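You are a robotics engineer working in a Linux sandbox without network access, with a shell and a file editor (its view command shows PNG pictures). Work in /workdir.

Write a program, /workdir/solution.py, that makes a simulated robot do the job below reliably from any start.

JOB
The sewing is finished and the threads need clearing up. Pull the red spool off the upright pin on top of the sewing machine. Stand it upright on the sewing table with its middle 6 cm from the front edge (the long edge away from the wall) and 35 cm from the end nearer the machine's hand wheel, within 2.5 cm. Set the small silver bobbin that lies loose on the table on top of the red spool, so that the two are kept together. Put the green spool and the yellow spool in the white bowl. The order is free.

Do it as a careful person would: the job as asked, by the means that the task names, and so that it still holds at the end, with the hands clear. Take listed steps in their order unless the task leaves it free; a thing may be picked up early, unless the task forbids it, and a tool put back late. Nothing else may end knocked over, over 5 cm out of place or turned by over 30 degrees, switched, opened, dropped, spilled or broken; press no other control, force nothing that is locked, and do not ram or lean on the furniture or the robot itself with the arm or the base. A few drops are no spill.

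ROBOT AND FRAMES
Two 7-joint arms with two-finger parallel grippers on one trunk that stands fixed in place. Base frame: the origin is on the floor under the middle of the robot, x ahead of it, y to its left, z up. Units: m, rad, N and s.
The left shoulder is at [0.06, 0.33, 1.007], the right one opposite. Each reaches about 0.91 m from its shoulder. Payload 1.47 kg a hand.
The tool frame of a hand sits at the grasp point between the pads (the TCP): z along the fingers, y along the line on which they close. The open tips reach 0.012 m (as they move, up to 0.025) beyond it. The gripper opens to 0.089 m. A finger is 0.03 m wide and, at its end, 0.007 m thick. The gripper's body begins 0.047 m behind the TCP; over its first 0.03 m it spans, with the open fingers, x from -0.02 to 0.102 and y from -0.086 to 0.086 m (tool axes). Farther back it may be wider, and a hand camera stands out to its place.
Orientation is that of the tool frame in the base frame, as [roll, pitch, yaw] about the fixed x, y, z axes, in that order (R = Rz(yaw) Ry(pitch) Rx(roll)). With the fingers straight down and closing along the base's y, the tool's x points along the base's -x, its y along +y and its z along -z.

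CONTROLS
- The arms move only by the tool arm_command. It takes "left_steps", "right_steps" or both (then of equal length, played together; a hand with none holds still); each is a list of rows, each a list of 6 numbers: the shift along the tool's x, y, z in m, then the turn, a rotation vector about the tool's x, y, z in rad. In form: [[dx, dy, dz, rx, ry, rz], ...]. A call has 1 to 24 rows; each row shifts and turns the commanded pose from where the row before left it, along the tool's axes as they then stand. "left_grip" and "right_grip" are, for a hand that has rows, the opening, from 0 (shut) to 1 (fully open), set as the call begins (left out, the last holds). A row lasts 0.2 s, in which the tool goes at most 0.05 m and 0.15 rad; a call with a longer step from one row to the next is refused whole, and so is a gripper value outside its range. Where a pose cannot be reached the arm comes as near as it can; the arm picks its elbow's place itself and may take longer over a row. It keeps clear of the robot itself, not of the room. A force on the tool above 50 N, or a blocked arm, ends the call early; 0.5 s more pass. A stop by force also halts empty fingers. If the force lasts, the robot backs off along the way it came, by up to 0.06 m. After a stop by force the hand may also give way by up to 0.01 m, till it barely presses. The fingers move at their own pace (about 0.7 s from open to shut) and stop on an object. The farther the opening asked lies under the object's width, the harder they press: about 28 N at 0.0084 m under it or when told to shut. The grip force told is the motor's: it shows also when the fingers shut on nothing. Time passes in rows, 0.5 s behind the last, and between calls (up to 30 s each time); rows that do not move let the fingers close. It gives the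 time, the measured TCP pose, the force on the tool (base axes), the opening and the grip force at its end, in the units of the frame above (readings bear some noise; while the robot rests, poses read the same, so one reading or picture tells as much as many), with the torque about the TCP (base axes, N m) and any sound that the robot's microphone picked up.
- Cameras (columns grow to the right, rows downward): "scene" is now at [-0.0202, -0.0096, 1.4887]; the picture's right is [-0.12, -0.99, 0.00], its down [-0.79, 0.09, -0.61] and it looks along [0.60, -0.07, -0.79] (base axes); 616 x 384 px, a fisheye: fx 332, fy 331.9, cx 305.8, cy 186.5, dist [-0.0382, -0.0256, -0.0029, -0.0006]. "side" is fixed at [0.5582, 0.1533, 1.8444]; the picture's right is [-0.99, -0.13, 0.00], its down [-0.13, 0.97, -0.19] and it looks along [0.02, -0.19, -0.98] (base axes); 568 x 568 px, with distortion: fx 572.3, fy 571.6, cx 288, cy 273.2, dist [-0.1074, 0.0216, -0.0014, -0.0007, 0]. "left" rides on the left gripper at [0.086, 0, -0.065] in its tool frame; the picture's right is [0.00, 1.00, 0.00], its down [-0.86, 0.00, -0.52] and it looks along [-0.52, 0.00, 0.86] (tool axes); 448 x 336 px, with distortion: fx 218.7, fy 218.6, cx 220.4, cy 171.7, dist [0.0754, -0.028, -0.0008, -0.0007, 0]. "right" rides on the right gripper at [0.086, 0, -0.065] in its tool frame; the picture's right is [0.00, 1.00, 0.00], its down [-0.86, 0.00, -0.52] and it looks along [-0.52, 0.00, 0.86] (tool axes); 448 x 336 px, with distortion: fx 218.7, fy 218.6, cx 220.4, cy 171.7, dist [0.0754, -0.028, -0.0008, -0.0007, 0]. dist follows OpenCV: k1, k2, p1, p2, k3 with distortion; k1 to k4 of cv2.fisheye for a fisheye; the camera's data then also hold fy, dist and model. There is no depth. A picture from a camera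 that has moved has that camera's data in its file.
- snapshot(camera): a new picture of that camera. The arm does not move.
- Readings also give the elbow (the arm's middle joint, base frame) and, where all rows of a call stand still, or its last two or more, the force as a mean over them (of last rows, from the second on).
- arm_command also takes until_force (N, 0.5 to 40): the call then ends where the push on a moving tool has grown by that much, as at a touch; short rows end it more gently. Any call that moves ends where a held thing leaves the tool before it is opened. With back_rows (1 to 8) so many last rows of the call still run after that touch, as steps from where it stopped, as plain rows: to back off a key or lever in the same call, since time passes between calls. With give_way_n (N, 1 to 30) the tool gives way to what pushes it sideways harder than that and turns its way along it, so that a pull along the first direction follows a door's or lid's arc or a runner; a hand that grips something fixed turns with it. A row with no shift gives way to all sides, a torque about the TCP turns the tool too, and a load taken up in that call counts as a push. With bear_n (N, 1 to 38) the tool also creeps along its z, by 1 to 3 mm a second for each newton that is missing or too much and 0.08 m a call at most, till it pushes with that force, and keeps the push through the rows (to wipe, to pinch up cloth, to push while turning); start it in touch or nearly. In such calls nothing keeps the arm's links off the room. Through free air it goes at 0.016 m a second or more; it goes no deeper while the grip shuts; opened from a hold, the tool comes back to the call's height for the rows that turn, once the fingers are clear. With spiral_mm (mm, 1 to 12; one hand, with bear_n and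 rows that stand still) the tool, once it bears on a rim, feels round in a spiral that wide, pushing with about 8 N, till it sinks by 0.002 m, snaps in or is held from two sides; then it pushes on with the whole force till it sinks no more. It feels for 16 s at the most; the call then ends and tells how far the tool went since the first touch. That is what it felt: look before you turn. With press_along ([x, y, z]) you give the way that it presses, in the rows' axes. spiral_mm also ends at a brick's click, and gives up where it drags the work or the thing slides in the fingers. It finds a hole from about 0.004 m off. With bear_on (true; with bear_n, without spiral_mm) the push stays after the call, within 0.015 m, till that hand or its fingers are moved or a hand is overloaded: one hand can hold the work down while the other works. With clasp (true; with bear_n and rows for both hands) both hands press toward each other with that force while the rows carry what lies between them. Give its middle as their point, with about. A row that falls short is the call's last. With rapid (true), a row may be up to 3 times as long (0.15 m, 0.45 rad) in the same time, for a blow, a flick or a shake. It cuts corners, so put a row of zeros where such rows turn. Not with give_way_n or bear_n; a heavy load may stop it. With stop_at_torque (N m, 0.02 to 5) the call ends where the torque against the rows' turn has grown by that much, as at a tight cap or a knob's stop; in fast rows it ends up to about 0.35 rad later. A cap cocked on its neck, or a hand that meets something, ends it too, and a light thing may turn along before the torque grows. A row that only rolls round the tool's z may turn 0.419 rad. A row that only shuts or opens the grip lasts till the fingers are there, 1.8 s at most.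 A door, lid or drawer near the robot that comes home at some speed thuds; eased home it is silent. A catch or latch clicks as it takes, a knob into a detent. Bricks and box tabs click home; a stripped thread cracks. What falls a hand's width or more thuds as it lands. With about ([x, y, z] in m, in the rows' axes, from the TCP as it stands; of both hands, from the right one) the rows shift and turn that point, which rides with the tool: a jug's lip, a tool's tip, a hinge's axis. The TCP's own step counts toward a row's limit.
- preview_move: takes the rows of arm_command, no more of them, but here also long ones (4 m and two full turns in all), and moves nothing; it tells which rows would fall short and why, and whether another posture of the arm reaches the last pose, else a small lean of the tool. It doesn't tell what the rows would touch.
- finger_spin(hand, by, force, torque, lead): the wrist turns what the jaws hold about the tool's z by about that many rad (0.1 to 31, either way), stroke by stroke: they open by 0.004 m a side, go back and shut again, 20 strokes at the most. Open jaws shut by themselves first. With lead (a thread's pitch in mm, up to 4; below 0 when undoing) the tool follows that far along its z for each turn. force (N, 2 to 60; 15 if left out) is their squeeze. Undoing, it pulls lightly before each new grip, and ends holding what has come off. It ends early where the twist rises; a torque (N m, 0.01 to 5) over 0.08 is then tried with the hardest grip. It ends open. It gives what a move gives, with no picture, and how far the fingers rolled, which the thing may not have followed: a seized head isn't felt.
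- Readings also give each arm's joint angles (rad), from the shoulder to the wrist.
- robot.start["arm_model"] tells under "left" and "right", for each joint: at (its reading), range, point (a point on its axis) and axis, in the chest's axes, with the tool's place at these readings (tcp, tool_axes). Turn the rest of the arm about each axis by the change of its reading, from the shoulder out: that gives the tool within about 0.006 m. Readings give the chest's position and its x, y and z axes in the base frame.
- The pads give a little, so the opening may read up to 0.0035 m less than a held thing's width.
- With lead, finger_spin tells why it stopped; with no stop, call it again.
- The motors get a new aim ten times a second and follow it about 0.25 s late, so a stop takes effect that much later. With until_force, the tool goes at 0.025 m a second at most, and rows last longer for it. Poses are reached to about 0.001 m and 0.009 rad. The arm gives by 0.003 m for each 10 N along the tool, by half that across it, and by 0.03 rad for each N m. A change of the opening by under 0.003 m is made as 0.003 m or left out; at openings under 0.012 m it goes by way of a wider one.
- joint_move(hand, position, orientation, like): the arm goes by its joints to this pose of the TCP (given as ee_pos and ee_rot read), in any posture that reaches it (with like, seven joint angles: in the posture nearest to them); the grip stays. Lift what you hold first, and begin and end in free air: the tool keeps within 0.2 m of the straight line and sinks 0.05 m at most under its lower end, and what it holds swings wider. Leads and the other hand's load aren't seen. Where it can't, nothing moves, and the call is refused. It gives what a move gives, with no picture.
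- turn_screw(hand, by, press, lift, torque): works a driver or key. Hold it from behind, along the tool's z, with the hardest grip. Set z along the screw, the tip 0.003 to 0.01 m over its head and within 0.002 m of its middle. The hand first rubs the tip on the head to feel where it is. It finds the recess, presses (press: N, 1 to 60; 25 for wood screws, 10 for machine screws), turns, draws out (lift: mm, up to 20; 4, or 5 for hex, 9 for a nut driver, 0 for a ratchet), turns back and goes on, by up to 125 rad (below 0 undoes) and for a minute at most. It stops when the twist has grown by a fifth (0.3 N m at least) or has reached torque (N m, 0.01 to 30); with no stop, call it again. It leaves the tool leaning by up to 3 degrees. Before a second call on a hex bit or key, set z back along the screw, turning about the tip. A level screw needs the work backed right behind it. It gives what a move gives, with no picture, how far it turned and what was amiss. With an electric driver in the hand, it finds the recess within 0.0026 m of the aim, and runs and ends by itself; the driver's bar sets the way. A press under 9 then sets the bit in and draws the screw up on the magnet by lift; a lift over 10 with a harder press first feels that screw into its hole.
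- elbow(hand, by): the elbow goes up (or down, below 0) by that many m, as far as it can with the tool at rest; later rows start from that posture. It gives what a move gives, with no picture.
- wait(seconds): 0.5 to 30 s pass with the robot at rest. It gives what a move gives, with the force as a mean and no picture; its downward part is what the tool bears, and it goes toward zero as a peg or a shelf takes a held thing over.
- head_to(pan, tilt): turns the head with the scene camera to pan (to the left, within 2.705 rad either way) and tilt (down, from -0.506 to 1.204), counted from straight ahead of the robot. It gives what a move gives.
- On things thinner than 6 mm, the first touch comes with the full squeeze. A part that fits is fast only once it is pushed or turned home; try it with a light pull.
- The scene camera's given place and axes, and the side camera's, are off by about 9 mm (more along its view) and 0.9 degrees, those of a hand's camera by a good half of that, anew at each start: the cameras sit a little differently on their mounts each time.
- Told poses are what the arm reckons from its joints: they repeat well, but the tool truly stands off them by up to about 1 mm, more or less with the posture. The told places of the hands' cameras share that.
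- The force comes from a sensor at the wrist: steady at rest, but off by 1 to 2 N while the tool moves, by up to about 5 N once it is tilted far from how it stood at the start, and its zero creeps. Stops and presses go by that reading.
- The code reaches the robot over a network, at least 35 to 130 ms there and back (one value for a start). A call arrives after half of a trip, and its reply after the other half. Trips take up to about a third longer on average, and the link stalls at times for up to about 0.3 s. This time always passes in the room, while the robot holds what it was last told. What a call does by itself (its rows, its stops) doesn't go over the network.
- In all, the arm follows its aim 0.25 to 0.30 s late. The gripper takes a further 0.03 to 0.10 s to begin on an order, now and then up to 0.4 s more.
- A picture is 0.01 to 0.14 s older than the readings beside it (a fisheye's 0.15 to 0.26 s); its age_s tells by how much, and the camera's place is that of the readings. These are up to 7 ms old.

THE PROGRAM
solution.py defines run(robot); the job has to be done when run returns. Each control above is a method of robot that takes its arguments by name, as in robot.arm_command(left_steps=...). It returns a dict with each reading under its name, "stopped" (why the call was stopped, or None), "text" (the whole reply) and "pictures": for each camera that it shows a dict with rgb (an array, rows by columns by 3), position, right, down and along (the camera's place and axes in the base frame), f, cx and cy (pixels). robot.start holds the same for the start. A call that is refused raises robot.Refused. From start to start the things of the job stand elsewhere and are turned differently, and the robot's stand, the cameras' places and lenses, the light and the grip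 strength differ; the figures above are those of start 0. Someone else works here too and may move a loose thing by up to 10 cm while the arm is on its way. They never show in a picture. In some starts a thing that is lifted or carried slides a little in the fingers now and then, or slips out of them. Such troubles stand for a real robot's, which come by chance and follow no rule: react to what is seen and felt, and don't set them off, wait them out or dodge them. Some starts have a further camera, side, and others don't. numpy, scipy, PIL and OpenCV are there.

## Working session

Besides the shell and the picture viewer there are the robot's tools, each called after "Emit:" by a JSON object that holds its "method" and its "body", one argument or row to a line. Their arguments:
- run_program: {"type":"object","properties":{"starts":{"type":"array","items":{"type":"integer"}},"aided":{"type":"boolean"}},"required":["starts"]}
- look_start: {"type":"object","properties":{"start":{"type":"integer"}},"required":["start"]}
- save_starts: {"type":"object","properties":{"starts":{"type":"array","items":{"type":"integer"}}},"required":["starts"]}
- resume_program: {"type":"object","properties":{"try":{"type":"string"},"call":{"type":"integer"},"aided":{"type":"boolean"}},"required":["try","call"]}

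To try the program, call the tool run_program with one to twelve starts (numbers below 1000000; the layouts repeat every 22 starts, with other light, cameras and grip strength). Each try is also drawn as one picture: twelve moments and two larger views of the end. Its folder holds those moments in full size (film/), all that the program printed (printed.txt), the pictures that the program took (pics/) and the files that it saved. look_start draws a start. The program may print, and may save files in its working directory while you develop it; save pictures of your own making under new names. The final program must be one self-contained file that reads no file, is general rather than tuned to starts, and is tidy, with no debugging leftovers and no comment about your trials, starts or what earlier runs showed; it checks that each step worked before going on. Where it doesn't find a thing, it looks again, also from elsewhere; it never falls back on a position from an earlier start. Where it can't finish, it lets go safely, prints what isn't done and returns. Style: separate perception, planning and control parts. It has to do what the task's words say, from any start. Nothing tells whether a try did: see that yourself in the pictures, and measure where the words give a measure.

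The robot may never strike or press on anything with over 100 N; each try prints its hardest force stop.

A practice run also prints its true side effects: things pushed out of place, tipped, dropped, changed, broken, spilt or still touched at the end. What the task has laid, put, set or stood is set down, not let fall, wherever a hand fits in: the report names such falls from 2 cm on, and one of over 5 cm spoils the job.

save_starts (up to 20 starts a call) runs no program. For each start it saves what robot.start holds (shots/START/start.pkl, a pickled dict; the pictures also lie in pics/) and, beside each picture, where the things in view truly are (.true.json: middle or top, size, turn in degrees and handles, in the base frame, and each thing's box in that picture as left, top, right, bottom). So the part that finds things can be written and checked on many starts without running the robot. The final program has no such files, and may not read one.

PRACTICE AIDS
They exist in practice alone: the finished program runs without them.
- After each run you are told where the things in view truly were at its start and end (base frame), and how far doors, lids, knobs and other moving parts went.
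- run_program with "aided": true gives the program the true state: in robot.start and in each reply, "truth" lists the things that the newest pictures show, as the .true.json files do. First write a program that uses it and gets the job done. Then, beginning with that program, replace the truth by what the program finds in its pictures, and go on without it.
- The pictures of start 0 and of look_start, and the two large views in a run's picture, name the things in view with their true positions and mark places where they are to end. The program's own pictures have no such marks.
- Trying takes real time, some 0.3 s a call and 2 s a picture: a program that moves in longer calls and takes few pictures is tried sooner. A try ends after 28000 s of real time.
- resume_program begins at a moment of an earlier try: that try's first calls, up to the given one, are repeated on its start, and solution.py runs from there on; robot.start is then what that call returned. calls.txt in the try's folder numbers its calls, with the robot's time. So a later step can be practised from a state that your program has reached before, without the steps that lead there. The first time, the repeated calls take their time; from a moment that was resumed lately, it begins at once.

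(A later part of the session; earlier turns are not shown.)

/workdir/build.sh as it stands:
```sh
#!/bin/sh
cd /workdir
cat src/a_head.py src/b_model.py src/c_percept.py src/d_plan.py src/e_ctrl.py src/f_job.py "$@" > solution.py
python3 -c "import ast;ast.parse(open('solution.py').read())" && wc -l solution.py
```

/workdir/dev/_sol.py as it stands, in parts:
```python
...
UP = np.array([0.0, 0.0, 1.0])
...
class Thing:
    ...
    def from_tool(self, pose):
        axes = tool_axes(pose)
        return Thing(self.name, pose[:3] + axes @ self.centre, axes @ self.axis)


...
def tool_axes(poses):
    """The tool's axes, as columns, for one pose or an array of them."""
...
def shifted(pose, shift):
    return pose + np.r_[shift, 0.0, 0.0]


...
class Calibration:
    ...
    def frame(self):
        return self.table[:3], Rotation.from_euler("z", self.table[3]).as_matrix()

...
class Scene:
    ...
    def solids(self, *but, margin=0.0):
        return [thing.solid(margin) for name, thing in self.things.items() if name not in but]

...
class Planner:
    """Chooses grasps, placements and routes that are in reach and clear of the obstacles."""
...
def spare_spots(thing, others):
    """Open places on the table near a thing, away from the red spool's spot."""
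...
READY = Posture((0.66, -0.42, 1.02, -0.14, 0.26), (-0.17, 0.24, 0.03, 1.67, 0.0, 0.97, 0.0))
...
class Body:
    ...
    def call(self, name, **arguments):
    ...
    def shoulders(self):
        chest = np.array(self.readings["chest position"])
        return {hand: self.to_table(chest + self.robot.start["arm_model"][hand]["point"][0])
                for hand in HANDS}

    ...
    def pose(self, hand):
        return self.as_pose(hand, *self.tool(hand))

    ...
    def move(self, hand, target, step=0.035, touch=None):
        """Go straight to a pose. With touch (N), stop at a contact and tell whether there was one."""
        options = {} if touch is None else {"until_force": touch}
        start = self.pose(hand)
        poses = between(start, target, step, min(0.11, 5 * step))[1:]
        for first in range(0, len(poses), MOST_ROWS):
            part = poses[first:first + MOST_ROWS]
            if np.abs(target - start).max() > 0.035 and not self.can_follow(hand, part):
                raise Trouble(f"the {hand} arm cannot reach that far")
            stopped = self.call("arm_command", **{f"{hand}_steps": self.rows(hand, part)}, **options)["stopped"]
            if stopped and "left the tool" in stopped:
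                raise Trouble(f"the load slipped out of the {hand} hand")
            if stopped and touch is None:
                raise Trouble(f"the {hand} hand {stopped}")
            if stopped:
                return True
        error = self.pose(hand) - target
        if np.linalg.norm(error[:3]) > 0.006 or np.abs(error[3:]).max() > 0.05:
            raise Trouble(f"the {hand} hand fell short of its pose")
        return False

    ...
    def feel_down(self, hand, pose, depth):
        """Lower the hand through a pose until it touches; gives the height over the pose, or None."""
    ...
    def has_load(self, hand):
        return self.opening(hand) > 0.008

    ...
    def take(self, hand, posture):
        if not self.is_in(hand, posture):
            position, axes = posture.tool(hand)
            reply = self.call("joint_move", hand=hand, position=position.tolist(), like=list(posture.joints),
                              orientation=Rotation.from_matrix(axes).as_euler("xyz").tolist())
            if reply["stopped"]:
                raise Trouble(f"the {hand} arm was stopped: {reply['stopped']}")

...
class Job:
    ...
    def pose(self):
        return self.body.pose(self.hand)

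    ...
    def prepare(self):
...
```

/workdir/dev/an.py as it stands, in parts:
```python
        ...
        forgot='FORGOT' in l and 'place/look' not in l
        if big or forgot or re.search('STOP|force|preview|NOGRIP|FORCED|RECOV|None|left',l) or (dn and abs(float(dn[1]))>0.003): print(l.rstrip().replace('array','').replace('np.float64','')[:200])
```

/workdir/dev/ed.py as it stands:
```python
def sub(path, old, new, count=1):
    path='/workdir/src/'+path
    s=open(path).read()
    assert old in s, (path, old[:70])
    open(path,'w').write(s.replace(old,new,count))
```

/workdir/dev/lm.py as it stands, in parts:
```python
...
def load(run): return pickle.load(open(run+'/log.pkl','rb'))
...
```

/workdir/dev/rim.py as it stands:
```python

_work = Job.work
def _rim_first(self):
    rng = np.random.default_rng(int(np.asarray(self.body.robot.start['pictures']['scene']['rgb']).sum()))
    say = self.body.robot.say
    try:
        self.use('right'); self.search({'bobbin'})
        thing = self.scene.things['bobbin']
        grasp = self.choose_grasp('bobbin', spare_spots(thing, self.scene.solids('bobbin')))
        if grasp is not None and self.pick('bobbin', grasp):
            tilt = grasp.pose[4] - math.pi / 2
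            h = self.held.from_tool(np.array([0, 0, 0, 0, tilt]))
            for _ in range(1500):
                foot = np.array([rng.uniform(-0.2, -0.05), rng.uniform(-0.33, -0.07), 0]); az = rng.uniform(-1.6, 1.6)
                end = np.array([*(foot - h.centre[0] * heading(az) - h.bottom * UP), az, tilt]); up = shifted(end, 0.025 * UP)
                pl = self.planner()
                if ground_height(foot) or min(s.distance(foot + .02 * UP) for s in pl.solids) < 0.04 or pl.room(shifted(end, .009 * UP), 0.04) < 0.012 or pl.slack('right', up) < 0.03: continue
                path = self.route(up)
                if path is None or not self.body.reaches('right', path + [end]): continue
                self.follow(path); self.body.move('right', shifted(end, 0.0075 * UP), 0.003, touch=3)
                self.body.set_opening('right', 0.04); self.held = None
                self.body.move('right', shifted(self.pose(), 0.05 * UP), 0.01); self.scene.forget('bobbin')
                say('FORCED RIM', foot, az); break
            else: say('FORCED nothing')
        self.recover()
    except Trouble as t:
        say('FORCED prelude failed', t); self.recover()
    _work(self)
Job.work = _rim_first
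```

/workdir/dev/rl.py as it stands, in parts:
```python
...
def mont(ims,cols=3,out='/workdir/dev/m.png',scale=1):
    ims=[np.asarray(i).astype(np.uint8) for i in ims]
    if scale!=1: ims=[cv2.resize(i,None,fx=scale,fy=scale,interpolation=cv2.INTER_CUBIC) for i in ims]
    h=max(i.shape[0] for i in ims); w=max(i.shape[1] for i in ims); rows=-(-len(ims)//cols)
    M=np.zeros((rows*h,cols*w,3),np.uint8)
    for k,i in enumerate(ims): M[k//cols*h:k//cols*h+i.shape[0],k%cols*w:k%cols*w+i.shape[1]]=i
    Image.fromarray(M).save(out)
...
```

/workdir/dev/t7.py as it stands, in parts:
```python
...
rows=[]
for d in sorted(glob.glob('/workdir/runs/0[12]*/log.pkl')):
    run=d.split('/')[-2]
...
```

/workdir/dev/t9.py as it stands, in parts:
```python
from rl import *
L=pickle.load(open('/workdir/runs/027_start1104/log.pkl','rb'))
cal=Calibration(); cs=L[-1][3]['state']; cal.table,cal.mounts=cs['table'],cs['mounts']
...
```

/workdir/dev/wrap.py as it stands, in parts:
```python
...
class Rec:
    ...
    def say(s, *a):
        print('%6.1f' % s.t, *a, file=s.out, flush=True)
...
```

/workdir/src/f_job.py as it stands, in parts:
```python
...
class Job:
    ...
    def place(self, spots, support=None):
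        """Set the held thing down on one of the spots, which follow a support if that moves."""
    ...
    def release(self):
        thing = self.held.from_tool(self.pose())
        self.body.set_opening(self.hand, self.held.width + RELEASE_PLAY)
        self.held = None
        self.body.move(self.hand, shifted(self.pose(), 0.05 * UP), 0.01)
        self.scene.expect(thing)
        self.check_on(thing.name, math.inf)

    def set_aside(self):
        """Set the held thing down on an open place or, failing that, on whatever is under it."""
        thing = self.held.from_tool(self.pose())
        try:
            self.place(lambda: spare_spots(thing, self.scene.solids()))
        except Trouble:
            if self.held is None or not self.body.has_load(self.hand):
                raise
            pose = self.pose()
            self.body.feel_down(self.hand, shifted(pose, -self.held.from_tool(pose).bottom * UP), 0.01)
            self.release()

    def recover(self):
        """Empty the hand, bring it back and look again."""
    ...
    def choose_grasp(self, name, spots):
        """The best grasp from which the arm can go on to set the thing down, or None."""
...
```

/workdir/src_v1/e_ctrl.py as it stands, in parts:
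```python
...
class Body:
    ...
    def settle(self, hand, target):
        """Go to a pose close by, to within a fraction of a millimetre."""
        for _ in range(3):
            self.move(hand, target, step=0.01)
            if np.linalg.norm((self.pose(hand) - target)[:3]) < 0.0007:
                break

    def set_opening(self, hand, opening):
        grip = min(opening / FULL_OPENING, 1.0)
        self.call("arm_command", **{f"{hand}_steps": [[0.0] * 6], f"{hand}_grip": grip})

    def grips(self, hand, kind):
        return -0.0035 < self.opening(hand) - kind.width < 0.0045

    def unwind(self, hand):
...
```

View /workdir/runs/027_start1104/film.png

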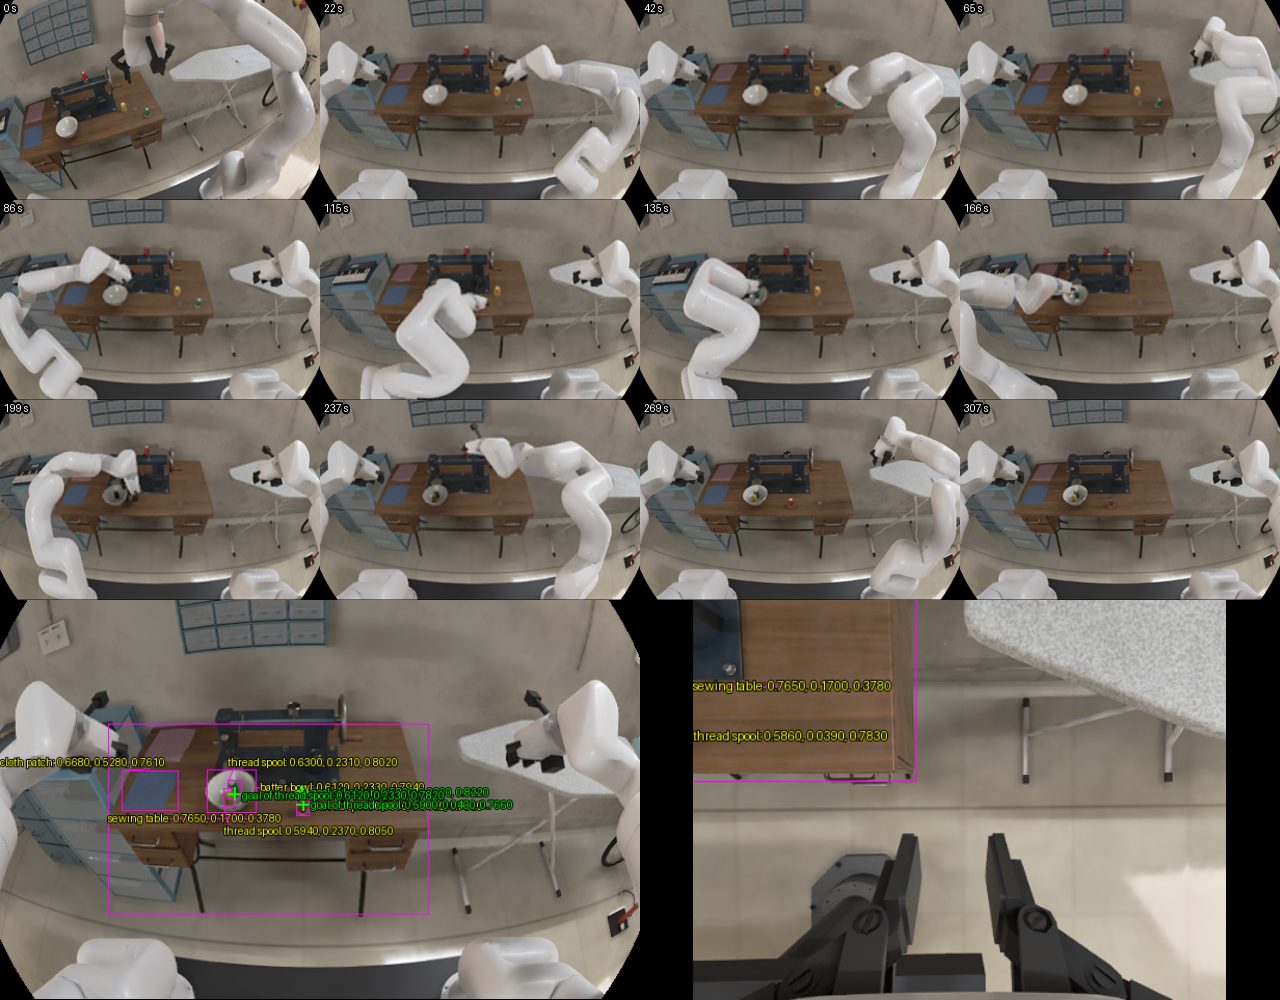

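```bash
cd /workdir && grep -l -E "fell short|blocked" runs/*/printed.txt; grep -c "left pick" runs/*/trace.txt | grep -v ":0"; cat > dev/t10.py <<'EOF'
from rl import *
L=pickle.load(open('/workdir/runs/027_start1104/log.pkl','rb'))
print(L[0][3]['arm_model']['left']['range'])
for i,(n,tag,k,o) in enumerate(L):
    if n=='arm_command' and 161<o.get('time',0)<170:
        print(i,'PREVIEW',L[i-1][3]['text'][:300]); print(len(k['left_steps']),np.array(k['left_steps'][0]).round(4)); print(o['text'][:700].replace('\n',' | ')); print()
EOF
cd dev; python3 t10.py; ls ../runs/027_start1104/film
```

```text
runs/006_start105/printed.txt
runs/008_start1006/printed.txt
runs/008_start1007/printed.txt
runs/012_start1010/printed.txt
runs/027_start1104/printed.txt
runs/008_start1006/trace.txt:2
runs/011_start1010/trace.txt:2
runs/011_start1013/trace.txt:4
runs/012_start1010/trace.txt:3
runs/012_start1011/trace.txt:6
runs/012_start1013/trace.txt:6
runs/012_start1017/trace.txt:6
runs/013_start1010/trace.txt:4
runs/013_start1011/trace.txt:2
runs/013_start1017/trace.txt:5
runs/017_start1020/trace.txt:4
runs/017_start1021/trace.txt:4
runs/017_start1023/trace.txt:4
runs/017_start1028/trace.txt:4
runs/018_start1035/trace.txt:2
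runs/018_start1039/trace.txt:4
runs/019_start1042/trace.txt:2
runs/019_start1043/trace.txt:4
runs/019_start1045/trace.txt:2
runs/019_start1050/trace.txt:4
runs/022_start2219/trace.txt:2
runs/023_start2214/trace.txt:18
[[-3.05433, 3.05433], [-2.02458, 2.05949], [-3.05433, 3.05433], [-0.05236, 3.15905], [-3.05433, 3.05433], [-1.65806, 3.10669], [-3.05433, 3.05433]]
143 PREVIEW every row is in reach
11 [-0.01  -0.014 -0.009  0.014 -0.    -0.006]
time: 161.5 | left_ee_pos: [0.6068, 0.0611, 0.8265] | left_ee_rot: [3.142, -0.695, -0.419] | left_contact_force: [-2.2, 0.4, 2.5] | left_moment: [0.08, -0.04, 0.03] | left_gripper_width: 0.0272 | left_gripper_force: 27.8 | left_joint angles: [0.749, 0.517, -0.466, 2.143, -0.888, -0.29, 0.951] | left_elbow: [0.2119, 0.2211, 1.238] | right_ee_pos: [0.4398, -0.4098, 1.1001] | right_ee_rot: [-3.14, -0.518, -0.002] | right_contact_force: [-1.0, 1.5, 2.8] | right_moment: [-0.2, 0.07, -0.1] | right_gripper_width: 0.034 | right_gripper_force: 0.1 | right_joint angles: [-0.206, -0.7, -0.049, 2.454, 0.12, 0.887, -0.304] | right_elbow: [-0.0859, -0.3021, 1.265] | left joints allow a turn about the tool's z of: [5.411, -5.411] | chest pos

145 PREVIEW every row is in reach
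6 [ 0.001 -0.008 -0.018  0.012 -0.    -0.015]
time: 163.6 | left_ee_pos: [0.5668, 0.1306, 0.9125] | left_ee_rot: [3.14, -0.695, -0.307] | left_contact_force: [-2.2, 0.4, 2.6] | left_moment: [0.06, -0.01, 0.02] | left_gripper_width: 0.0272 | left_gripper_force: 28.0 | left_joint angles: [0.499, 0.086, -0.246, 2.416, -0.805, -0.073, 0.775] | left_elbow: [0.133, 0.3051, 1.295] | right_ee_pos: [0.4398, -0.4098, 1.1] | right_ee_rot: [-3.14, -0.518, -0.002] | right_contact_force: [-0.8, 1.3, 2.6] | right_moment: [-0.18, 0.09, -0.08] | right_gripper_width: 0.034 | right_gripper_force: 0.0 | right_joint angles: [-0.206, -0.7, -0.049, 2.454, 0.12, 0.887, -0.304] | right_elbow: [-0.0859, -0.3021, 1.265] | left joints allow a turn about the tool's z of: [4.189, -4.014] | chest posit

147 PREVIEW every row is in reach
6 [-0.006 -0.017 -0.005  0.015  0.    -0.017]
time: 165.8 | left_ee_pos: [0.5564, 0.2498, 0.9219] | left_ee_rot: [-3.138, -0.714, -0.161] | left_contact_force: [4.4, 5.2, 11.1] | left_moment: [-0.28, 0.95, -0.37] | left_gripper_width: 0.0272 | left_gripper_force: 27.8 | left_joint angles: [0.393, -0.054, -0.394, 2.557, -0.887, -0.112, 0.747] | left_elbow: [0.0979, 0.3359, 1.302] | right_ee_pos: [0.4397, -0.4098, 1.0998] | right_ee_rot: [-3.14, -0.518, -0.002] | right_contact_force: [-0.5, 1.3, 2.5] | right_moment: [-0.18, 0.13, -0.09] | right_gripper_width: 0.034 | right_gripper_force: 0.0 | right_joint angles: [-0.208, -0.7, -0.049, 2.454, 0.12, 0.887, -0.304] | right_elbow: [-0.0859, -0.3021, 1.265] | left joints allow a turn about the tool's z of: [4.014, -3.84] | ches

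151 PREVIEW every row is in reach
6 [ 0.004  0.019  0.003 -0.021 -0.001  0.02 ]
time: 169.7 | left_ee_pos: [0.6317, 0.182, 1.007] | left_ee_rot: [3.135, -0.902, -0.232] | left_contact_force: [7.8, -13.4, 6.0] | left_moment: [0.85, 0.78, 0.66] | left_gripper_width: 0.0269 | left_gripper_force: 27.8 | left_joint angles: [0.419, 0.033, -0.265, 2.339, -0.525, -0.152, 0.48] | left_elbow: [0.1211, 0.3181, 1.298] | right_ee_pos: [0.4379, -0.4144, 1.0959] | right_ee_rot: [-3.133, -0.513, -0.009] | right_contact_force: [-3.5, 0.2, -0.9] | right_moment: [-0.1, -0.28, -0.04] | right_gripper_width: 0.034 | right_gripper_force: 0.1 | right_joint angles: [-0.208, -0.698, -0.054, 2.459, 0.12, 0.888, -0.305] | right_elbow: [-0.0859, -0.3021, 1.265] | left joints allow a turn about the tool's z of: [4.189, -4.014] | chest

00_0s.png
01_22s.png
02_42s.png
03_65s.png
04_86s.png
05_115s.png
06_135s.png
07_166s.png
08_199s.png
09_237s.png
10_269s.png
11_307s.png
```

```bash
cd /workdir && python3 -c "
import sys; sys.path.insert(0,'dev')
from rl import *
mont([np.array(Image.open('runs/027_start1104/film/'+f).convert('RGB')) for f in ('06_135s.png','07_166s.png')],2)
"; cat > dev/t11.py <<'EOF'
from rl import *
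# calls whose end shows motion (force far from the previous reading) while in free travel; durations per row
out=[]
for d in sorted(glob.glob('/workdir/runs/0[12]*/log.pkl')):
    L=pickle.load(open(d,'rb')); last=None
    for i,(n,tag,k,o) in enumerate(L):
        if 'time' not in o: continue
        if n=='arm_command' and 'follow' in tag and last is not None:
            h='left' if 'left_steps' in k else 'right'; rows=len(k[h+'_steps'])
            dt=o['time']-last['time']; j0=np.array(last[h+'_joint angles']); j1=np.array(o[h+'_joint angles'])
            out.append((d.split('/')[-2],o['time'],h,rows,round(dt-0.2*rows,1),np.linalg.norm(np.subtract(o[h+'_contact_force'],last[h+'_contact_force'])).round(1),j0.round(2),j1.round(2),tag[-30:],bool(o['state']['held'])))
        last=o
pickle.dump(out,open('f3.pkl','wb'))
print(len(out))
for r in out:
    if r[5]>4.5: print(*r)
near=[r for r in out if min(abs(r[6][5]),abs(r[7][5]))<0.15 or r[6][5]*r[7][5]<0]
print('near wrist singularity',len(near),'also shoulder',sum(min(abs(r[6][1]),abs(r[7][1]))<0.15 or r[6][1]*r[7][1]<0 for r in near))
both=[r for r in out if min(abs(r[6][5])+abs(r[6][1]),abs(r[7][5])+abs(r[7][1]))<0.3]
print(len(both))
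for r in both[:25]: print(*r)
EOF
cd dev; python3 t11.py
```

```text
2204
012_start1010 197.4 left 11 0.9 6.2 [-0.64  0.94  1.    1.98  0.2   0.22 -1.47] [ 0.16  0.6   0.42  1.72 -0.39  0.95 -0.88] place/go/follow True
018_start1035 22.7 right 20 1.8 6.3 [ 0.19  0.3   0.31  1.91 -0.76  0.97  1.81] [-1.07  0.82  1.34  2.04 -0.31  0.55 -0.95] use/survey/visit/follow False
018_start1035 283.8 right 20 1.2 4.8 [-0.05  0.24 -0.12  1.67  0.03  0.98 -0.03] [ 1.27  0.71 -0.6   1.91 -0.52 -0.55  0.74] inspect/search/visit/follow False
019_start1035 22.6 right 20 1.1 6.3 [ 0.19  0.3   0.31  1.91 -0.76  0.97  1.82] [-1.07  0.84  1.35  2.04 -0.34  0.56 -0.93] use/survey/visit/follow False
027_start1104 165.8 left 6 1.0 11.8 [ 0.5   0.09 -0.25  2.42 -0.8  -0.07  0.78] [ 0.39 -0.05 -0.39  2.56 -0.89 -0.11  0.75] _rim_first/place/go/follow True
027_start1104 169.7 left 6 2.7 19.6 [ 0.39 -0.05 -0.39  2.56 -0.89 -0.11  0.75] [ 0.42  0.03 -0.26  2.34 -0.52 -0.15  0.48] over/set_aside/place/go/follow True
near wrist singularity 1193 also shoulder 119
124
011_start1011 142.4 right 5 1.1 0.5 [ 0.45  0.49  0.07  2.07  0.07 -0.53 -0.08] [ 0.94  0.12 -0.6   2.21  0.15 -0.   -0.06] recover/overview/park/follow False
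011_start1011 145.1 right 9 0.9 1.7 [ 0.94  0.12 -0.6   2.21  0.15 -0.   -0.06] [ 0.56  0.34 -0.84  1.65  0.32  1.02 -0.21] recover/overview/park/follow False
011_start1011 152.6 right 3 0.8 0.4 [ 0.11  0.32  0.    2.19  0.02 -0.06 -0.03] [ 0.82  0.02 -0.66  2.38 -0.5   0.16  0.63] inspect/search/visit/follow False
011_start1011 155.4 right 6 1.6 0.6 [ 0.82  0.02 -0.66  2.38 -0.5   0.16  0.63] [ 0.94  0.13 -0.5   2.31 -0.61  0.03  0.73] inspect/search/visit/follow False
011_start1011 158.8 right 12 1.0 1.3 [ 0.94  0.13 -0.5   2.31 -0.61  0.03  0.73] [ 0.33  0.29 -0.55  1.65  0.2   0.99 -0.14] inspect/overview/park/follow False
011_start1014 43.7 right 7 1.2 1.5 [-0.16  0.24  0.01  1.67 -0.    0.97 -0.01] [ 0.15 -0.05 -0.01  2.47  2.41  0.15 -2.51] pick/go/follow False
011_start1014 44.5 right 1 0.6 0.4 [ 0.15 -0.05 -0.01  2.47  2.41  0.15 -2.51] [ 0.13  0.04 -0.02  2.46  2.57  0.22 -2.69] pick/go/follow False
011_start1015 203.6 right 11 0.7 0.7 [-0.17  0.24  0.02  1.67 -0.    0.97 -0.01] [ 0.25  0.12  0.16  2.48 -0.25 -0.02  0.2 ] pick/go/follow False
012_start1010 152.5 right 5 1.2 0.4 [ 0.78  0.56 -0.33  1.95 -0.27 -0.49  0.37] [ 0.47  0.15 -0.11  2.16 -0.31 -0.03  0.33] recover/overview/park/follow False
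012_start1010 155.1 right 10 0.6 0.2 [ 0.47  0.15 -0.11  2.16 -0.31 -0.03  0.33] [ 0.04  0.24 -0.22  1.68  0.08  0.97 -0.06] recover/overview/park/follow False
012_start1010 324.1 left 7 0.7 0.8 [-0.21  0.24  0.06  1.68 -0.01  0.97 -0.  ] [ 0.15 -0.07  0.15  2.56  0.48 -0.04 -0.44] search/visit/follow False
012_start1010 327.0 left 7 1.5 0.4 [ 0.15 -0.07  0.15  2.56  0.48 -0.04 -0.44] [ 0.13 -0.08 -0.27  2.45  0.8   0.11 -0.92] search/visit/follow False
012_start1010 329.4 left 5 1.4 0.6 [ 0.13 -0.08 -0.27  2.45  0.8   0.11 -0.92] [ 0.22  0.5  -0.44  1.82  2.29  0.33 -2.22] search/visit/follow False
012_start1010 365.2 left 7 1.6 0.4 [-0.19  0.24  0.05  1.67 -0.01  0.97 -0.  ] [ 0.16 -0.07  0.14  2.55  0.49 -0.04 -0.45] inspect/search/visit/follow False
012_start1010 368.8 left 7 2.2 0.3 [ 0.16 -0.07  0.14  2.55  0.49 -0.04 -0.45] [ 0.13 -0.08 -0.28  2.45  0.8   0.1  -0.92] inspect/search/visit/follow False
012_start1010 371.9 left 5 2.1 0.7 [ 0.13 -0.08 -0.28  2.45  0.8   0.1  -0.92] [ 0.16  0.49 -0.38  1.82  2.28  0.31 -2.24] inspect/search/visit/follow False
012_start1011 151.9 right 5 1.0 0.9 [ 0.44  0.48  0.07  2.07  0.06 -0.53 -0.07] [ 0.93  0.12 -0.59  2.21  0.15 -0.   -0.06] recover/overview/park/follow False
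012_start1011 154.4 right 9 0.7 1.8 [ 0.93  0.12 -0.59  2.21  0.15 -0.   -0.06] [ 0.56  0.34 -0.83  1.66  0.31  1.   -0.21] recover/overview/park/follow False
012_start1011 172.4 right 13 0.9 1.8 [ 0.14  0.55  0.43  1.8  -0.01  0.65 -0.88] [ 0.14  0.01  0.01  2.37 -0.55  0.19  0.68] search/visit/follow False
012_start1011 174.4 right 6 0.8 0.7 [ 0.14  0.01  0.01  2.37 -0.55  0.19  0.68] [ 0.33  0.12  0.1   2.27 -0.89  0.08  0.94] search/visit/follow False
012_start1011 179.8 right 12 0.8 1.9 [ 0.32  0.12  0.1   2.28 -0.88  0.08  0.94] [ 0.04  0.72  0.68  1.56 -0.4   0.93 -0.73] pick/go/follow False
012_start1011 183.8 right 15 1.0 2.0 [ 0.04  0.72  0.68  1.56 -0.4   0.93 -0.73] [-0.23  0.01  0.39  2.37 -0.58  0.17  0.7 ] search/visit/follow False
012_start1011 185.9 right 6 0.9 0.4 [-0.23  0.01  0.39  2.37 -0.58  0.17  0.7 ] [-0.01  0.14  0.44  2.25 -0.96  0.12  0.98] search/visit/follow False
012_start1011 191.7 right 10 1.5 2.1 [ 0.    0.14  0.43  2.25 -1.    0.12  1.02] [-0.08  0.78  0.85  1.58 -0.6   0.95 -0.29] pick/go/follow False
012_start1011 196.0 right 12 1.9 1.9 [-0.08  0.78  0.85  1.58 -0.6   0.95 -0.29] [-0.57  0.02  0.72  2.37 -0.56  0.18  0.67] search/visit/follow False
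```

View /workdir/dev/m.png

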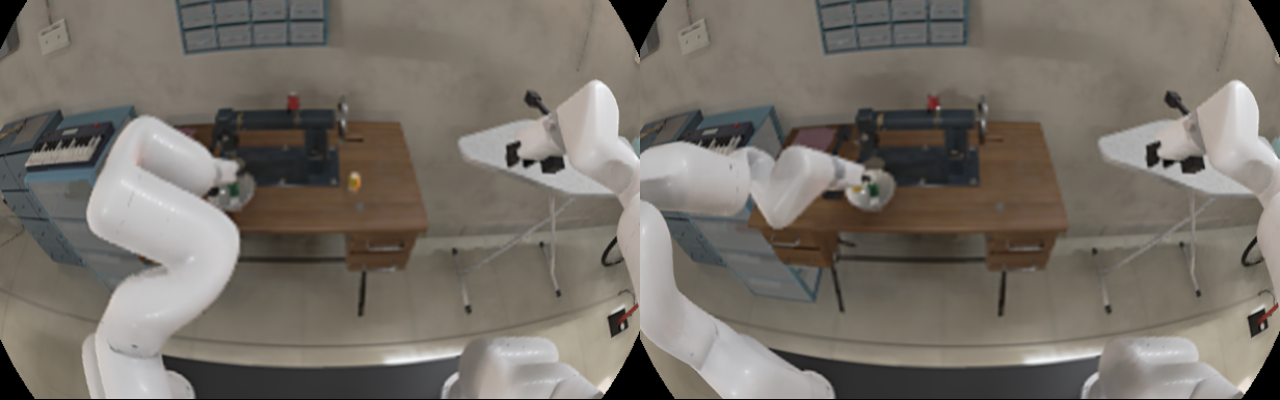

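```bash
cd /workdir && cat > dev/sing.py <<'EOF'

def run(robot):
    np.set_printoptions(precision=3, suppress=True, linewidth=200)
    job = Job(robot); job.prepare(); b = job.body
    b.calibration.table = np.array([0.766, 0.061, 0.761, 0.0])
    A = np.r_[-0.2, 0.07, 0.152, np.radians([-18, 40])]; B = np.r_[-0.216, 0.184, 0.152, np.radians([-10, 40])]
    out = open('sing.txt', 'w')
    def mv(t, tag, step=0.02):
        t0 = b.readings['time']
        try: b.move('left', t, step); e = ''
        except Trouble as x: e = str(x)[:40]
        print(tag, 'dt %.1f' % (b.readings['time'] - t0), 'err', (b.pose('left') - t)[:3], np.array(b.readings['left_joint angles']).round(2), b.readings['left_contact_force'], e, file=out, flush=True)
    def reset():
        b.take('left', READY)
        mv(shifted(A, (0, 0, 0.08)), 'pre', 0.035)
        o, f = b.calibration.frame()
        b.call('joint_move', hand='left', position=(o + f @ A[:3]).tolist(), like=[0.499, 0.086, -0.246, 2.416, -0.805, -0.073, 0.775], orientation=Rotation.from_matrix(f @ tool_axes(A)).as_euler('xyz').tolist())
        print('reset', np.array(b.readings['left_joint angles']).round(2), file=out)
    for k in range(2):
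        reset(); mv(B, 'plain AB'); mv(A, 'plain BA')
    reset(); mv(B, 'slow AB', 0.008); mv(A, 'slow BA', 0.008)
    for by in (-0.01, -0.03):
        reset(); r = b.call('elbow', hand='left', by=by); print('elbow', by, np.array(b.readings['left_joint angles']).round(2), file=out); mv(B, 'elbow AB'); mv(A, 'elbow BA')
    b.take('left', READY)
EOF
./build.sh dev/sing.py
```

```text
1887 solution.py
```

Emit:
{"method": "run_program", "body": {
  "starts": [1104],
  "aided": true
}}

```text
start 1104: the program ran to its end; ended at 75 s after 47 calls; force stops 0; side effects: none; picture: runs/028_start1104/film.png
truly, at the start (base frame, m): thread spool middle [0.765, 0.06, 0.991], turned 0.0 degrees; sewing table middle [0.765, 0.17, 0.378], turned -90.0 degrees; bobbin middle [0.645, -0.168, 0.766], turned -167.0 degrees; thread spool middle [0.583, -0.219, 0.783], turned -166.0 degrees; batter bowl middle [0.612, 0.233, 0.794], turned -178.0 degrees; thread spool middle [0.672, -0.108, 0.783], turned 130.0 degrees
truly, at the end (base frame, m): thread spool middle [0.765, 0.06, 0.991], turned 0.0 degrees; sewing table middle [0.765, 0.17, 0.378], turned -90.0 degrees; bobbin middle [0.645, -0.168, 0.766], turned -167.0 degrees; thread spool middle [0.583, -0.219, 0.783], turned -166.0 degrees; batter bowl middle [0.612, 0.233, 0.794], turned -178.0 degrees; thread spool middle [0.672, -0.108, 0.783], turned 130.0 degrees; presser foot lever middle [0.782, 0.278, 0.822], slid to 0.0 (shut 0.0, open 0.02); cloth patch middle [0.668, 0.528, 0.761], its own corners [[0.587, 0.609, 0.761], [0.588, 0.451, 0.761], [0.745, 0.449, 0.763], [0.744, 0.607, 0.761]], 100% lying open; bottom left notions cabinet drawer middle [0.923, 0.316, 1.149],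 slid to 0.0 (shut 0.0, open 0.125); top do key middle [0.684, 0.715, 0.915], slid to -0.0 (shut 0.0, open 0.007); high si key middle [0.684, 0.74, 0.915], slid to -0.0 (shut 0.0, open 0.007); third left notions cabinet drawer middle [0.923, 0.316, 1.222], slid to 0.0 (shut 0.0, open 0.125); bottom second notions cabinet drawer middle [0.923, 0.218, 1.149], slid to 0.0 (shut 0.0, open 0.125); high la sharp key middle [0.74, 0.752, 0.92], slid to -0.0 (shut 0.0, open 0.007); pillow cloth middle [0.888, 0.528, 0.761], its own corners [[0.803, 0.614, 0.761], [0.793, 0.457, 0.761], [0.969, 0.444, 0.761], [0.979, 0.601, 0.761]], 100% lying open; high la key middle [0.684, 0.765, 0.915], slid to -0.0 (shut 0.0, open 0.007)
truly, parts that move: top do key slides from 0 (shut) to 7 (open) mm: -0 at the start, -0 to -0 on the way, -0 at the end; high si key slides from 0 (shut) to 7 (open) mm: -0 at the start, -0 to -0 on the way, -0 at the end; presser foot lever slides from 0 (shut) to 20 (open) mm: 0 at the start, 0 to 0 on the way, 0 at the end; bottom left notions cabinet drawer slides from 0 (shut) to 125 (open) mm: 0 at the start, 0 to 0 on the way, 0 at the end; third left notions cabinet drawer slides from 0 (shut) to 125 (open) mm: 0 at the start, 0 to 0 on the way, 0 at the end; bottom second notions cabinet drawer slides from 0 (shut) to 125 (open) mm: 0 at the start, 0 to 0 on the way, 0 at the end; high la sharp key slides from 0 (shut) to 7 (open) mm: -0 at the start, -0 to -0 on the way, -0 at the end; high la key slides from 0 (shut) to 7 (open) mm: -0 at the start, -0 to -0 on the way, -0 at the end
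```

```bash
cd /workdir && cp dev/final_a.py solution.py; cat runs/028_start1104/sing.txt
```

```text
pre dt 3.4 err [-0.001  0.001  0.001] [ 0.06 -0.12  0.31  2.41 -0.07  0.15  0.13] [-2.2, 0.4, 2.4] 
reset [ 0.5   0.08 -0.25  2.42 -0.82 -0.08  0.78]
plain AB dt 1.9 err [ 0.  0. -0.] [ 0.39 -0.04 -0.39  2.57 -0.9  -0.13  0.75] [-2.4, 0.4, 2.7] 
plain BA dt 2.0 err [-0.    -0.001 -0.   ] [ 0.5   0.08 -0.25  2.42 -0.81 -0.07  0.78] [-2.2, 0.6, 2.7] 
pre dt 2.5 err [-0.001  0.     0.002] [ 0.09 -0.12  0.29  2.41 -0.04  0.15  0.11] [-2.2, 0.5, 2.6] 
reset [ 0.5   0.08 -0.26  2.42 -0.84 -0.08  0.8 ]
plain AB dt 2.0 err [-0.     0.001  0.   ] [ 0.39 -0.05 -0.38  2.58 -0.85 -0.13  0.7 ] [-2.1, 0.7, 2.4] 
plain BA dt 2.0 err [-0.    -0.002 -0.001] [ 0.48  0.09 -0.22  2.41 -0.83 -0.06  0.79] [-2.1, 0.8, 2.4] 
pre dt 2.6 err [ 0.    -0.    -0.001] [ 0.09 -0.11  0.28  2.41 -0.1   0.14  0.16] [-2.2, 0.7, 2.5] 
reset [ 0.5   0.09 -0.26  2.41 -0.86 -0.08  0.82]
slow AB dt 3.7 err [-0.001 -0.     0.   ] [ 0.44 -0.06 -0.42  2.59 -0.79 -0.11  0.65] [-1.9, 0.2, 2.7] 
slow BA dt 3.8 err [ 0. -0.  0.] [ 0.5   0.08 -0.25  2.41 -0.83 -0.07  0.8 ] [-2.4, 0.6, 2.7] 
pre dt 2.5 err [ 0.    -0.    -0.001] [ 0.09 -0.11  0.28  2.41 -0.1   0.13  0.17] [-2.0, 0.9, 2.7] 
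reset [ 0.49  0.08 -0.24  2.42 -0.83 -0.08  0.79]
elbow -0.01 [-0.77  0.19  1.03  2.32 -1.38  0.08  1.22]
elbow AB dt 2.0 err [ 0.    -0.     0.001] [-1.71  0.14  1.69  2.48 -1.38 -0.02  1.13] [-2.1, 0.1, 2.6] 
elbow BA dt 2.0 err [ 0.001  0.001 -0.001] [-0.88  0.24  1.15  2.32 -1.42  0.14  1.24] [-1.9, 0.5, 2.7] 
pre dt 2.6 err [ 0.001 -0.001 -0.   ] [ 0.06 -0.11  0.31  2.4  -0.1   0.14  0.16] [-2.3, 0.9, 2.6] 
reset [ 0.48  0.08 -0.22  2.42 -0.82 -0.08  0.78]
elbow -0.03 [-1.07  0.46  1.4   2.31 -1.57  0.33  1.26]
elbow AB dt 2.0 err [-0.001 -0.001  0.   ] [-1.61  0.38  1.65  2.46 -1.58  0.21  1.24] [-1.7, 0.3, 2.4] 
elbow BA dt 2.0 err [ 0.001  0.    -0.001] [-1.05  0.44  1.38  2.31 -1.55  0.32  1.26] [-2.0, 0.6, 2.9] 
```

```bash
cd /workdir && sed 's/array//g; s/np.float64//g; s/_rim_first\///' runs/027_start1101/trace.txt | sed -n '18,62p' | cut -c1-215; grep -l "no clear place" runs/*/printed.txt
```

```text
  66.0 RECOVERED
  66.0 GRASP green ('right', ([-0.178, -0.198,  0.047]), ([25., 48.]), (0.12)) cpu 4.8
  75.2 right pick/close_in/check_on/look gre(-1,2) yel(-1,0) bob(0,2) cpu 0.2
  79.4 right pick/check_on/look gre(-1,2) bob(0,2) cpu 0.1
  82.0 PLACE [-0.175  0.237  0.065] [47. 48.] 1.62 held [-0.012 -0.     0.021] cpu 0.2
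  82.0   route [([-0.12 , -0.21 ,  0.064]), ([-0.16 ,  0.07 ,  0.064]), ([-0.16 ,  0.14 ,  0.152]), ([-0.202,  0.208,  0.152])] cpu 0.4
  92.4 right place/look bow(-1,1) green:FORGOT cpu 0.1
  92.4    preview place/choose_placement right hand would fall short: row 2 (row 2: the arm is stretched; short by 0.013 m and 0.0 rad; another posture of the arm reaches the last pose)
  92.4    preview place/choose_placement right hand would fall short: row 2 (row 2: the arm is stretched; short by 0.007 m and 0.0 rad; another posture of the arm reaches the last pose)
  92.4    preview place/choose_placement right hand would fall short: row 3 (row 3: joint 7 at its end (1 is at the shoulder); short by 0.027 m and 0.0 rad; another posture of the arm reaches
  92.4    preview place/choose_placement right hand would fall short: row 3 (row 3: the arm is stretched; short by 0.026 m and 0.0 rad; another posture of the arm reaches the last pose)
  92.4    preview place/choose_placement right hand would fall short: row 3, 4, 5, 6 (row 3: joint 7 at its end (1 is at the shoulder); short by 0.008 m and 0.209 rad; another posture of the 
  92.4    preview place/choose_placement right hand would fall short: row 3, 4, 5, 6 (row 3: the arm is stretched; short by 0.005 m and 0.122 rad; another posture of the arm reaches the last 
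  92.4    preview place/choose_placement right hand would fall short: row 2 (row 2: the arm is stretched; short by 0.007 m and 0.0 rad; another posture of the arm reaches the last pose)
  92.4    preview place/choose_placement right hand would fall short: row 3 (row 3: joint 7 at its end (1 is at the shoulder); short by 0.017 m and 0.0 rad; another posture of the arm reaches
  92.4    preview place/choose_placement right hand would fall short: row 3 (row 3: the arm is stretched; short by 0.014 m and 0.0 rad; another posture of the arm reaches the last pose)
  92.4    preview place/choose_placement right hand would fall short: row 3 (row 3: joint 7 at its end (1 is at the shoulder); short by 0.029 m and 0.0 rad; another posture of the arm reaches
  92.4    preview place/choose_placement right hand would fall short: row 3 (row 3: the arm is stretched; short by 0.026 m and 0.0 rad; another posture of the arm reaches the last pose)
  92.4    preview place/choose_placement right hand would fall short: row 2, 3, 4, 5, 6, 7 (row 2: joint 7 at its end (1 is at the shoulder); short by 0.003 m and 0.087 rad; another posture o
  92.4 PLACE [-0.141  0.106  0.046] [38. 48.] 0.36 held [-0.012 -0.     0.021] cpu 0.2
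  92.4   route [([-0.16 ,  0.14 ,  0.153]), ([-0.172,  0.081,  0.079])] cpu 0.1
  97.5 right recover/set_aside/place/look bow(-1,1) cpu 0.1
  97.5 PLACE [-0.141  0.106  0.046] [38. 48.] 0.36 held [-0.012 -0.     0.021] cpu 0.2
 104.2 DOWN -0.0002
 106.9 right recover/set_aside/place/release/check_on/look bow(-1,1) gre[-0.133  0.109  0.024](-1,1) cpu 0.2
 120.1 scene recover/overview bow(-1,1) gre(-1,1) yel(-1,0) red(-2,-1) cpu 0.2
 120.1 RECOVERED
 120.1 GRASP green ('right', ([-0.14 ,  0.103,  0.045]), ([38., 56.]), (0.21)) cpu 4.0
 130.2 right pick/close_in/check_on/look bow(-1,1) gre(-1,1) cpu 0.2
 134.4 right pick/check_on/look gre(-1,2) cpu 0.2
 136.8 PLACE [-0.173  0.236  0.064] [47. 56.] 1.55 held [-0.012  0.     0.02 ] cpu 0.3
 136.8   route [([-0.12 ,  0.14 ,  0.151]), ([-0.201,  0.206,  0.151])] cpu 0.2
 141.1 right place/look bow(-2,0) green:FORGOT cpu 0.2
 141.1 PLACE [-0.173  0.237  0.064] [47. 56.] 1.55 held [-0.012  0.     0.02 ] cpu 0.2
 143.3 right place/check_on/look  cpu 0.1
 150.8 DOWN 0.0025
 153.7 right place/release/check_on/look bow(-2,0) gre[-0.166  0.241  0.042](-1,2) cpu 0.2
 158.8 scene overview bow(-2,0) gre(-1,2) yel(-1,0) red(-2,-1) cpu 0.2
 158.8 GRASP yellow ('right', ([-0.002, -0.315,  0.047]), ([12., 40.]), (0.05)) cpu 2.5
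 164.7 right pick/close_in/check_on/look yel(-1,1) cpu 0.1
 169.0 right pick/check_on/look yel(-1,2) cpu 0.1
 171.5 PLACE [-0.196  0.212  0.065] [47. 40.] 3.01 held [-0.009  0.     0.022] cpu 0.1
 171.5   route [([-0.12 , -0.28 ,  0.065]), ([-0.16 ,  0.07 ,  0.065]), ([-0.16 ,  0.14 ,  0.152]), ([-0.223,  0.183,  0.152])] cpu 0.4
 183.7 right place/look bow(-2,0) gre(-1,0) yellow:FORGOT cpu 0.2
 183.7 PLACE [-0.196  0.212  0.065] [47. 40.] 3.01 held [-0.009  0.     0.022] cpu 0.1
runs/011_start1013/printed.txt
runs/020_start2201/printed.txt
runs/027_start1101/printed.txt
```

```bash
cd /workdir/dev && cat > e3.py <<'EOF'
from ed import sub
sub('f_job.py','''        try:
            self.place(lambda: spare_spots(thing, self.scene.solids()))
        except Trouble:
            if self.held is None or not self.body.has_load(self.hand):
                raise
            pose = self.pose()
            self.body.feel_down(self.hand, shifted(pose, -self.held.from_tool(pose).bottom * UP), 0.01)
            self.release()
''','''        for _ in range(3):
            try:
                self.place(lambda: spare_spots(thing, self.scene.solids()))
                return
            except Trouble:
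                if self.held is None or not self.body.has_load(self.hand):
                    raise
                self.body.call("wait", seconds=1.0)  # the arm comes to rest
        pose = self.pose()
        self.body.feel_down(self.hand, shifted(pose, -self.held.from_tool(pose).bottom * UP), 0.01)
        self.release()
''')
s=open('rim.py').read()
s=s.replace("        grasp = self.choose_grasp('bobbin', spare_spots(thing, self.scene.solids('bobbin')))\n",
"""        gp = Planner.grasp_poses
        Planner.grasp_poses = lambda *a: (g for g in gp(*a) if g[0][4] > 1.2)
        grasp = self.choose_grasp('bobbin', spare_spots(thing, self.scene.solids('bobbin')))
        Planner.grasp_poses = gp
        say('FORCED try', grasp)
""")
s=s.replace("    _work(self)\n","    if DONE: _work(self)\n").replace("say('FORCED RIM', foot, az); break","say('FORCED RIM', foot, az); DONE.append(1); break").replace("_work = Job.work","_work = Job.work; DONE = []")
s=s.replace("foot = np.array([rng.uniform(-0.2, -0.05), rng.uniform(-0.33, -0.07), 0])","foot = np.array([rng.uniform(-0.21, -0.07), rng.uniform(-0.33, -0.07), 0])")
open('rim.py','w').write(s)
EOF
python3 e3.py && cd .. && ./build.sh dev/wrap.py dev/rim.py
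```

```text
1974 solution.py
```

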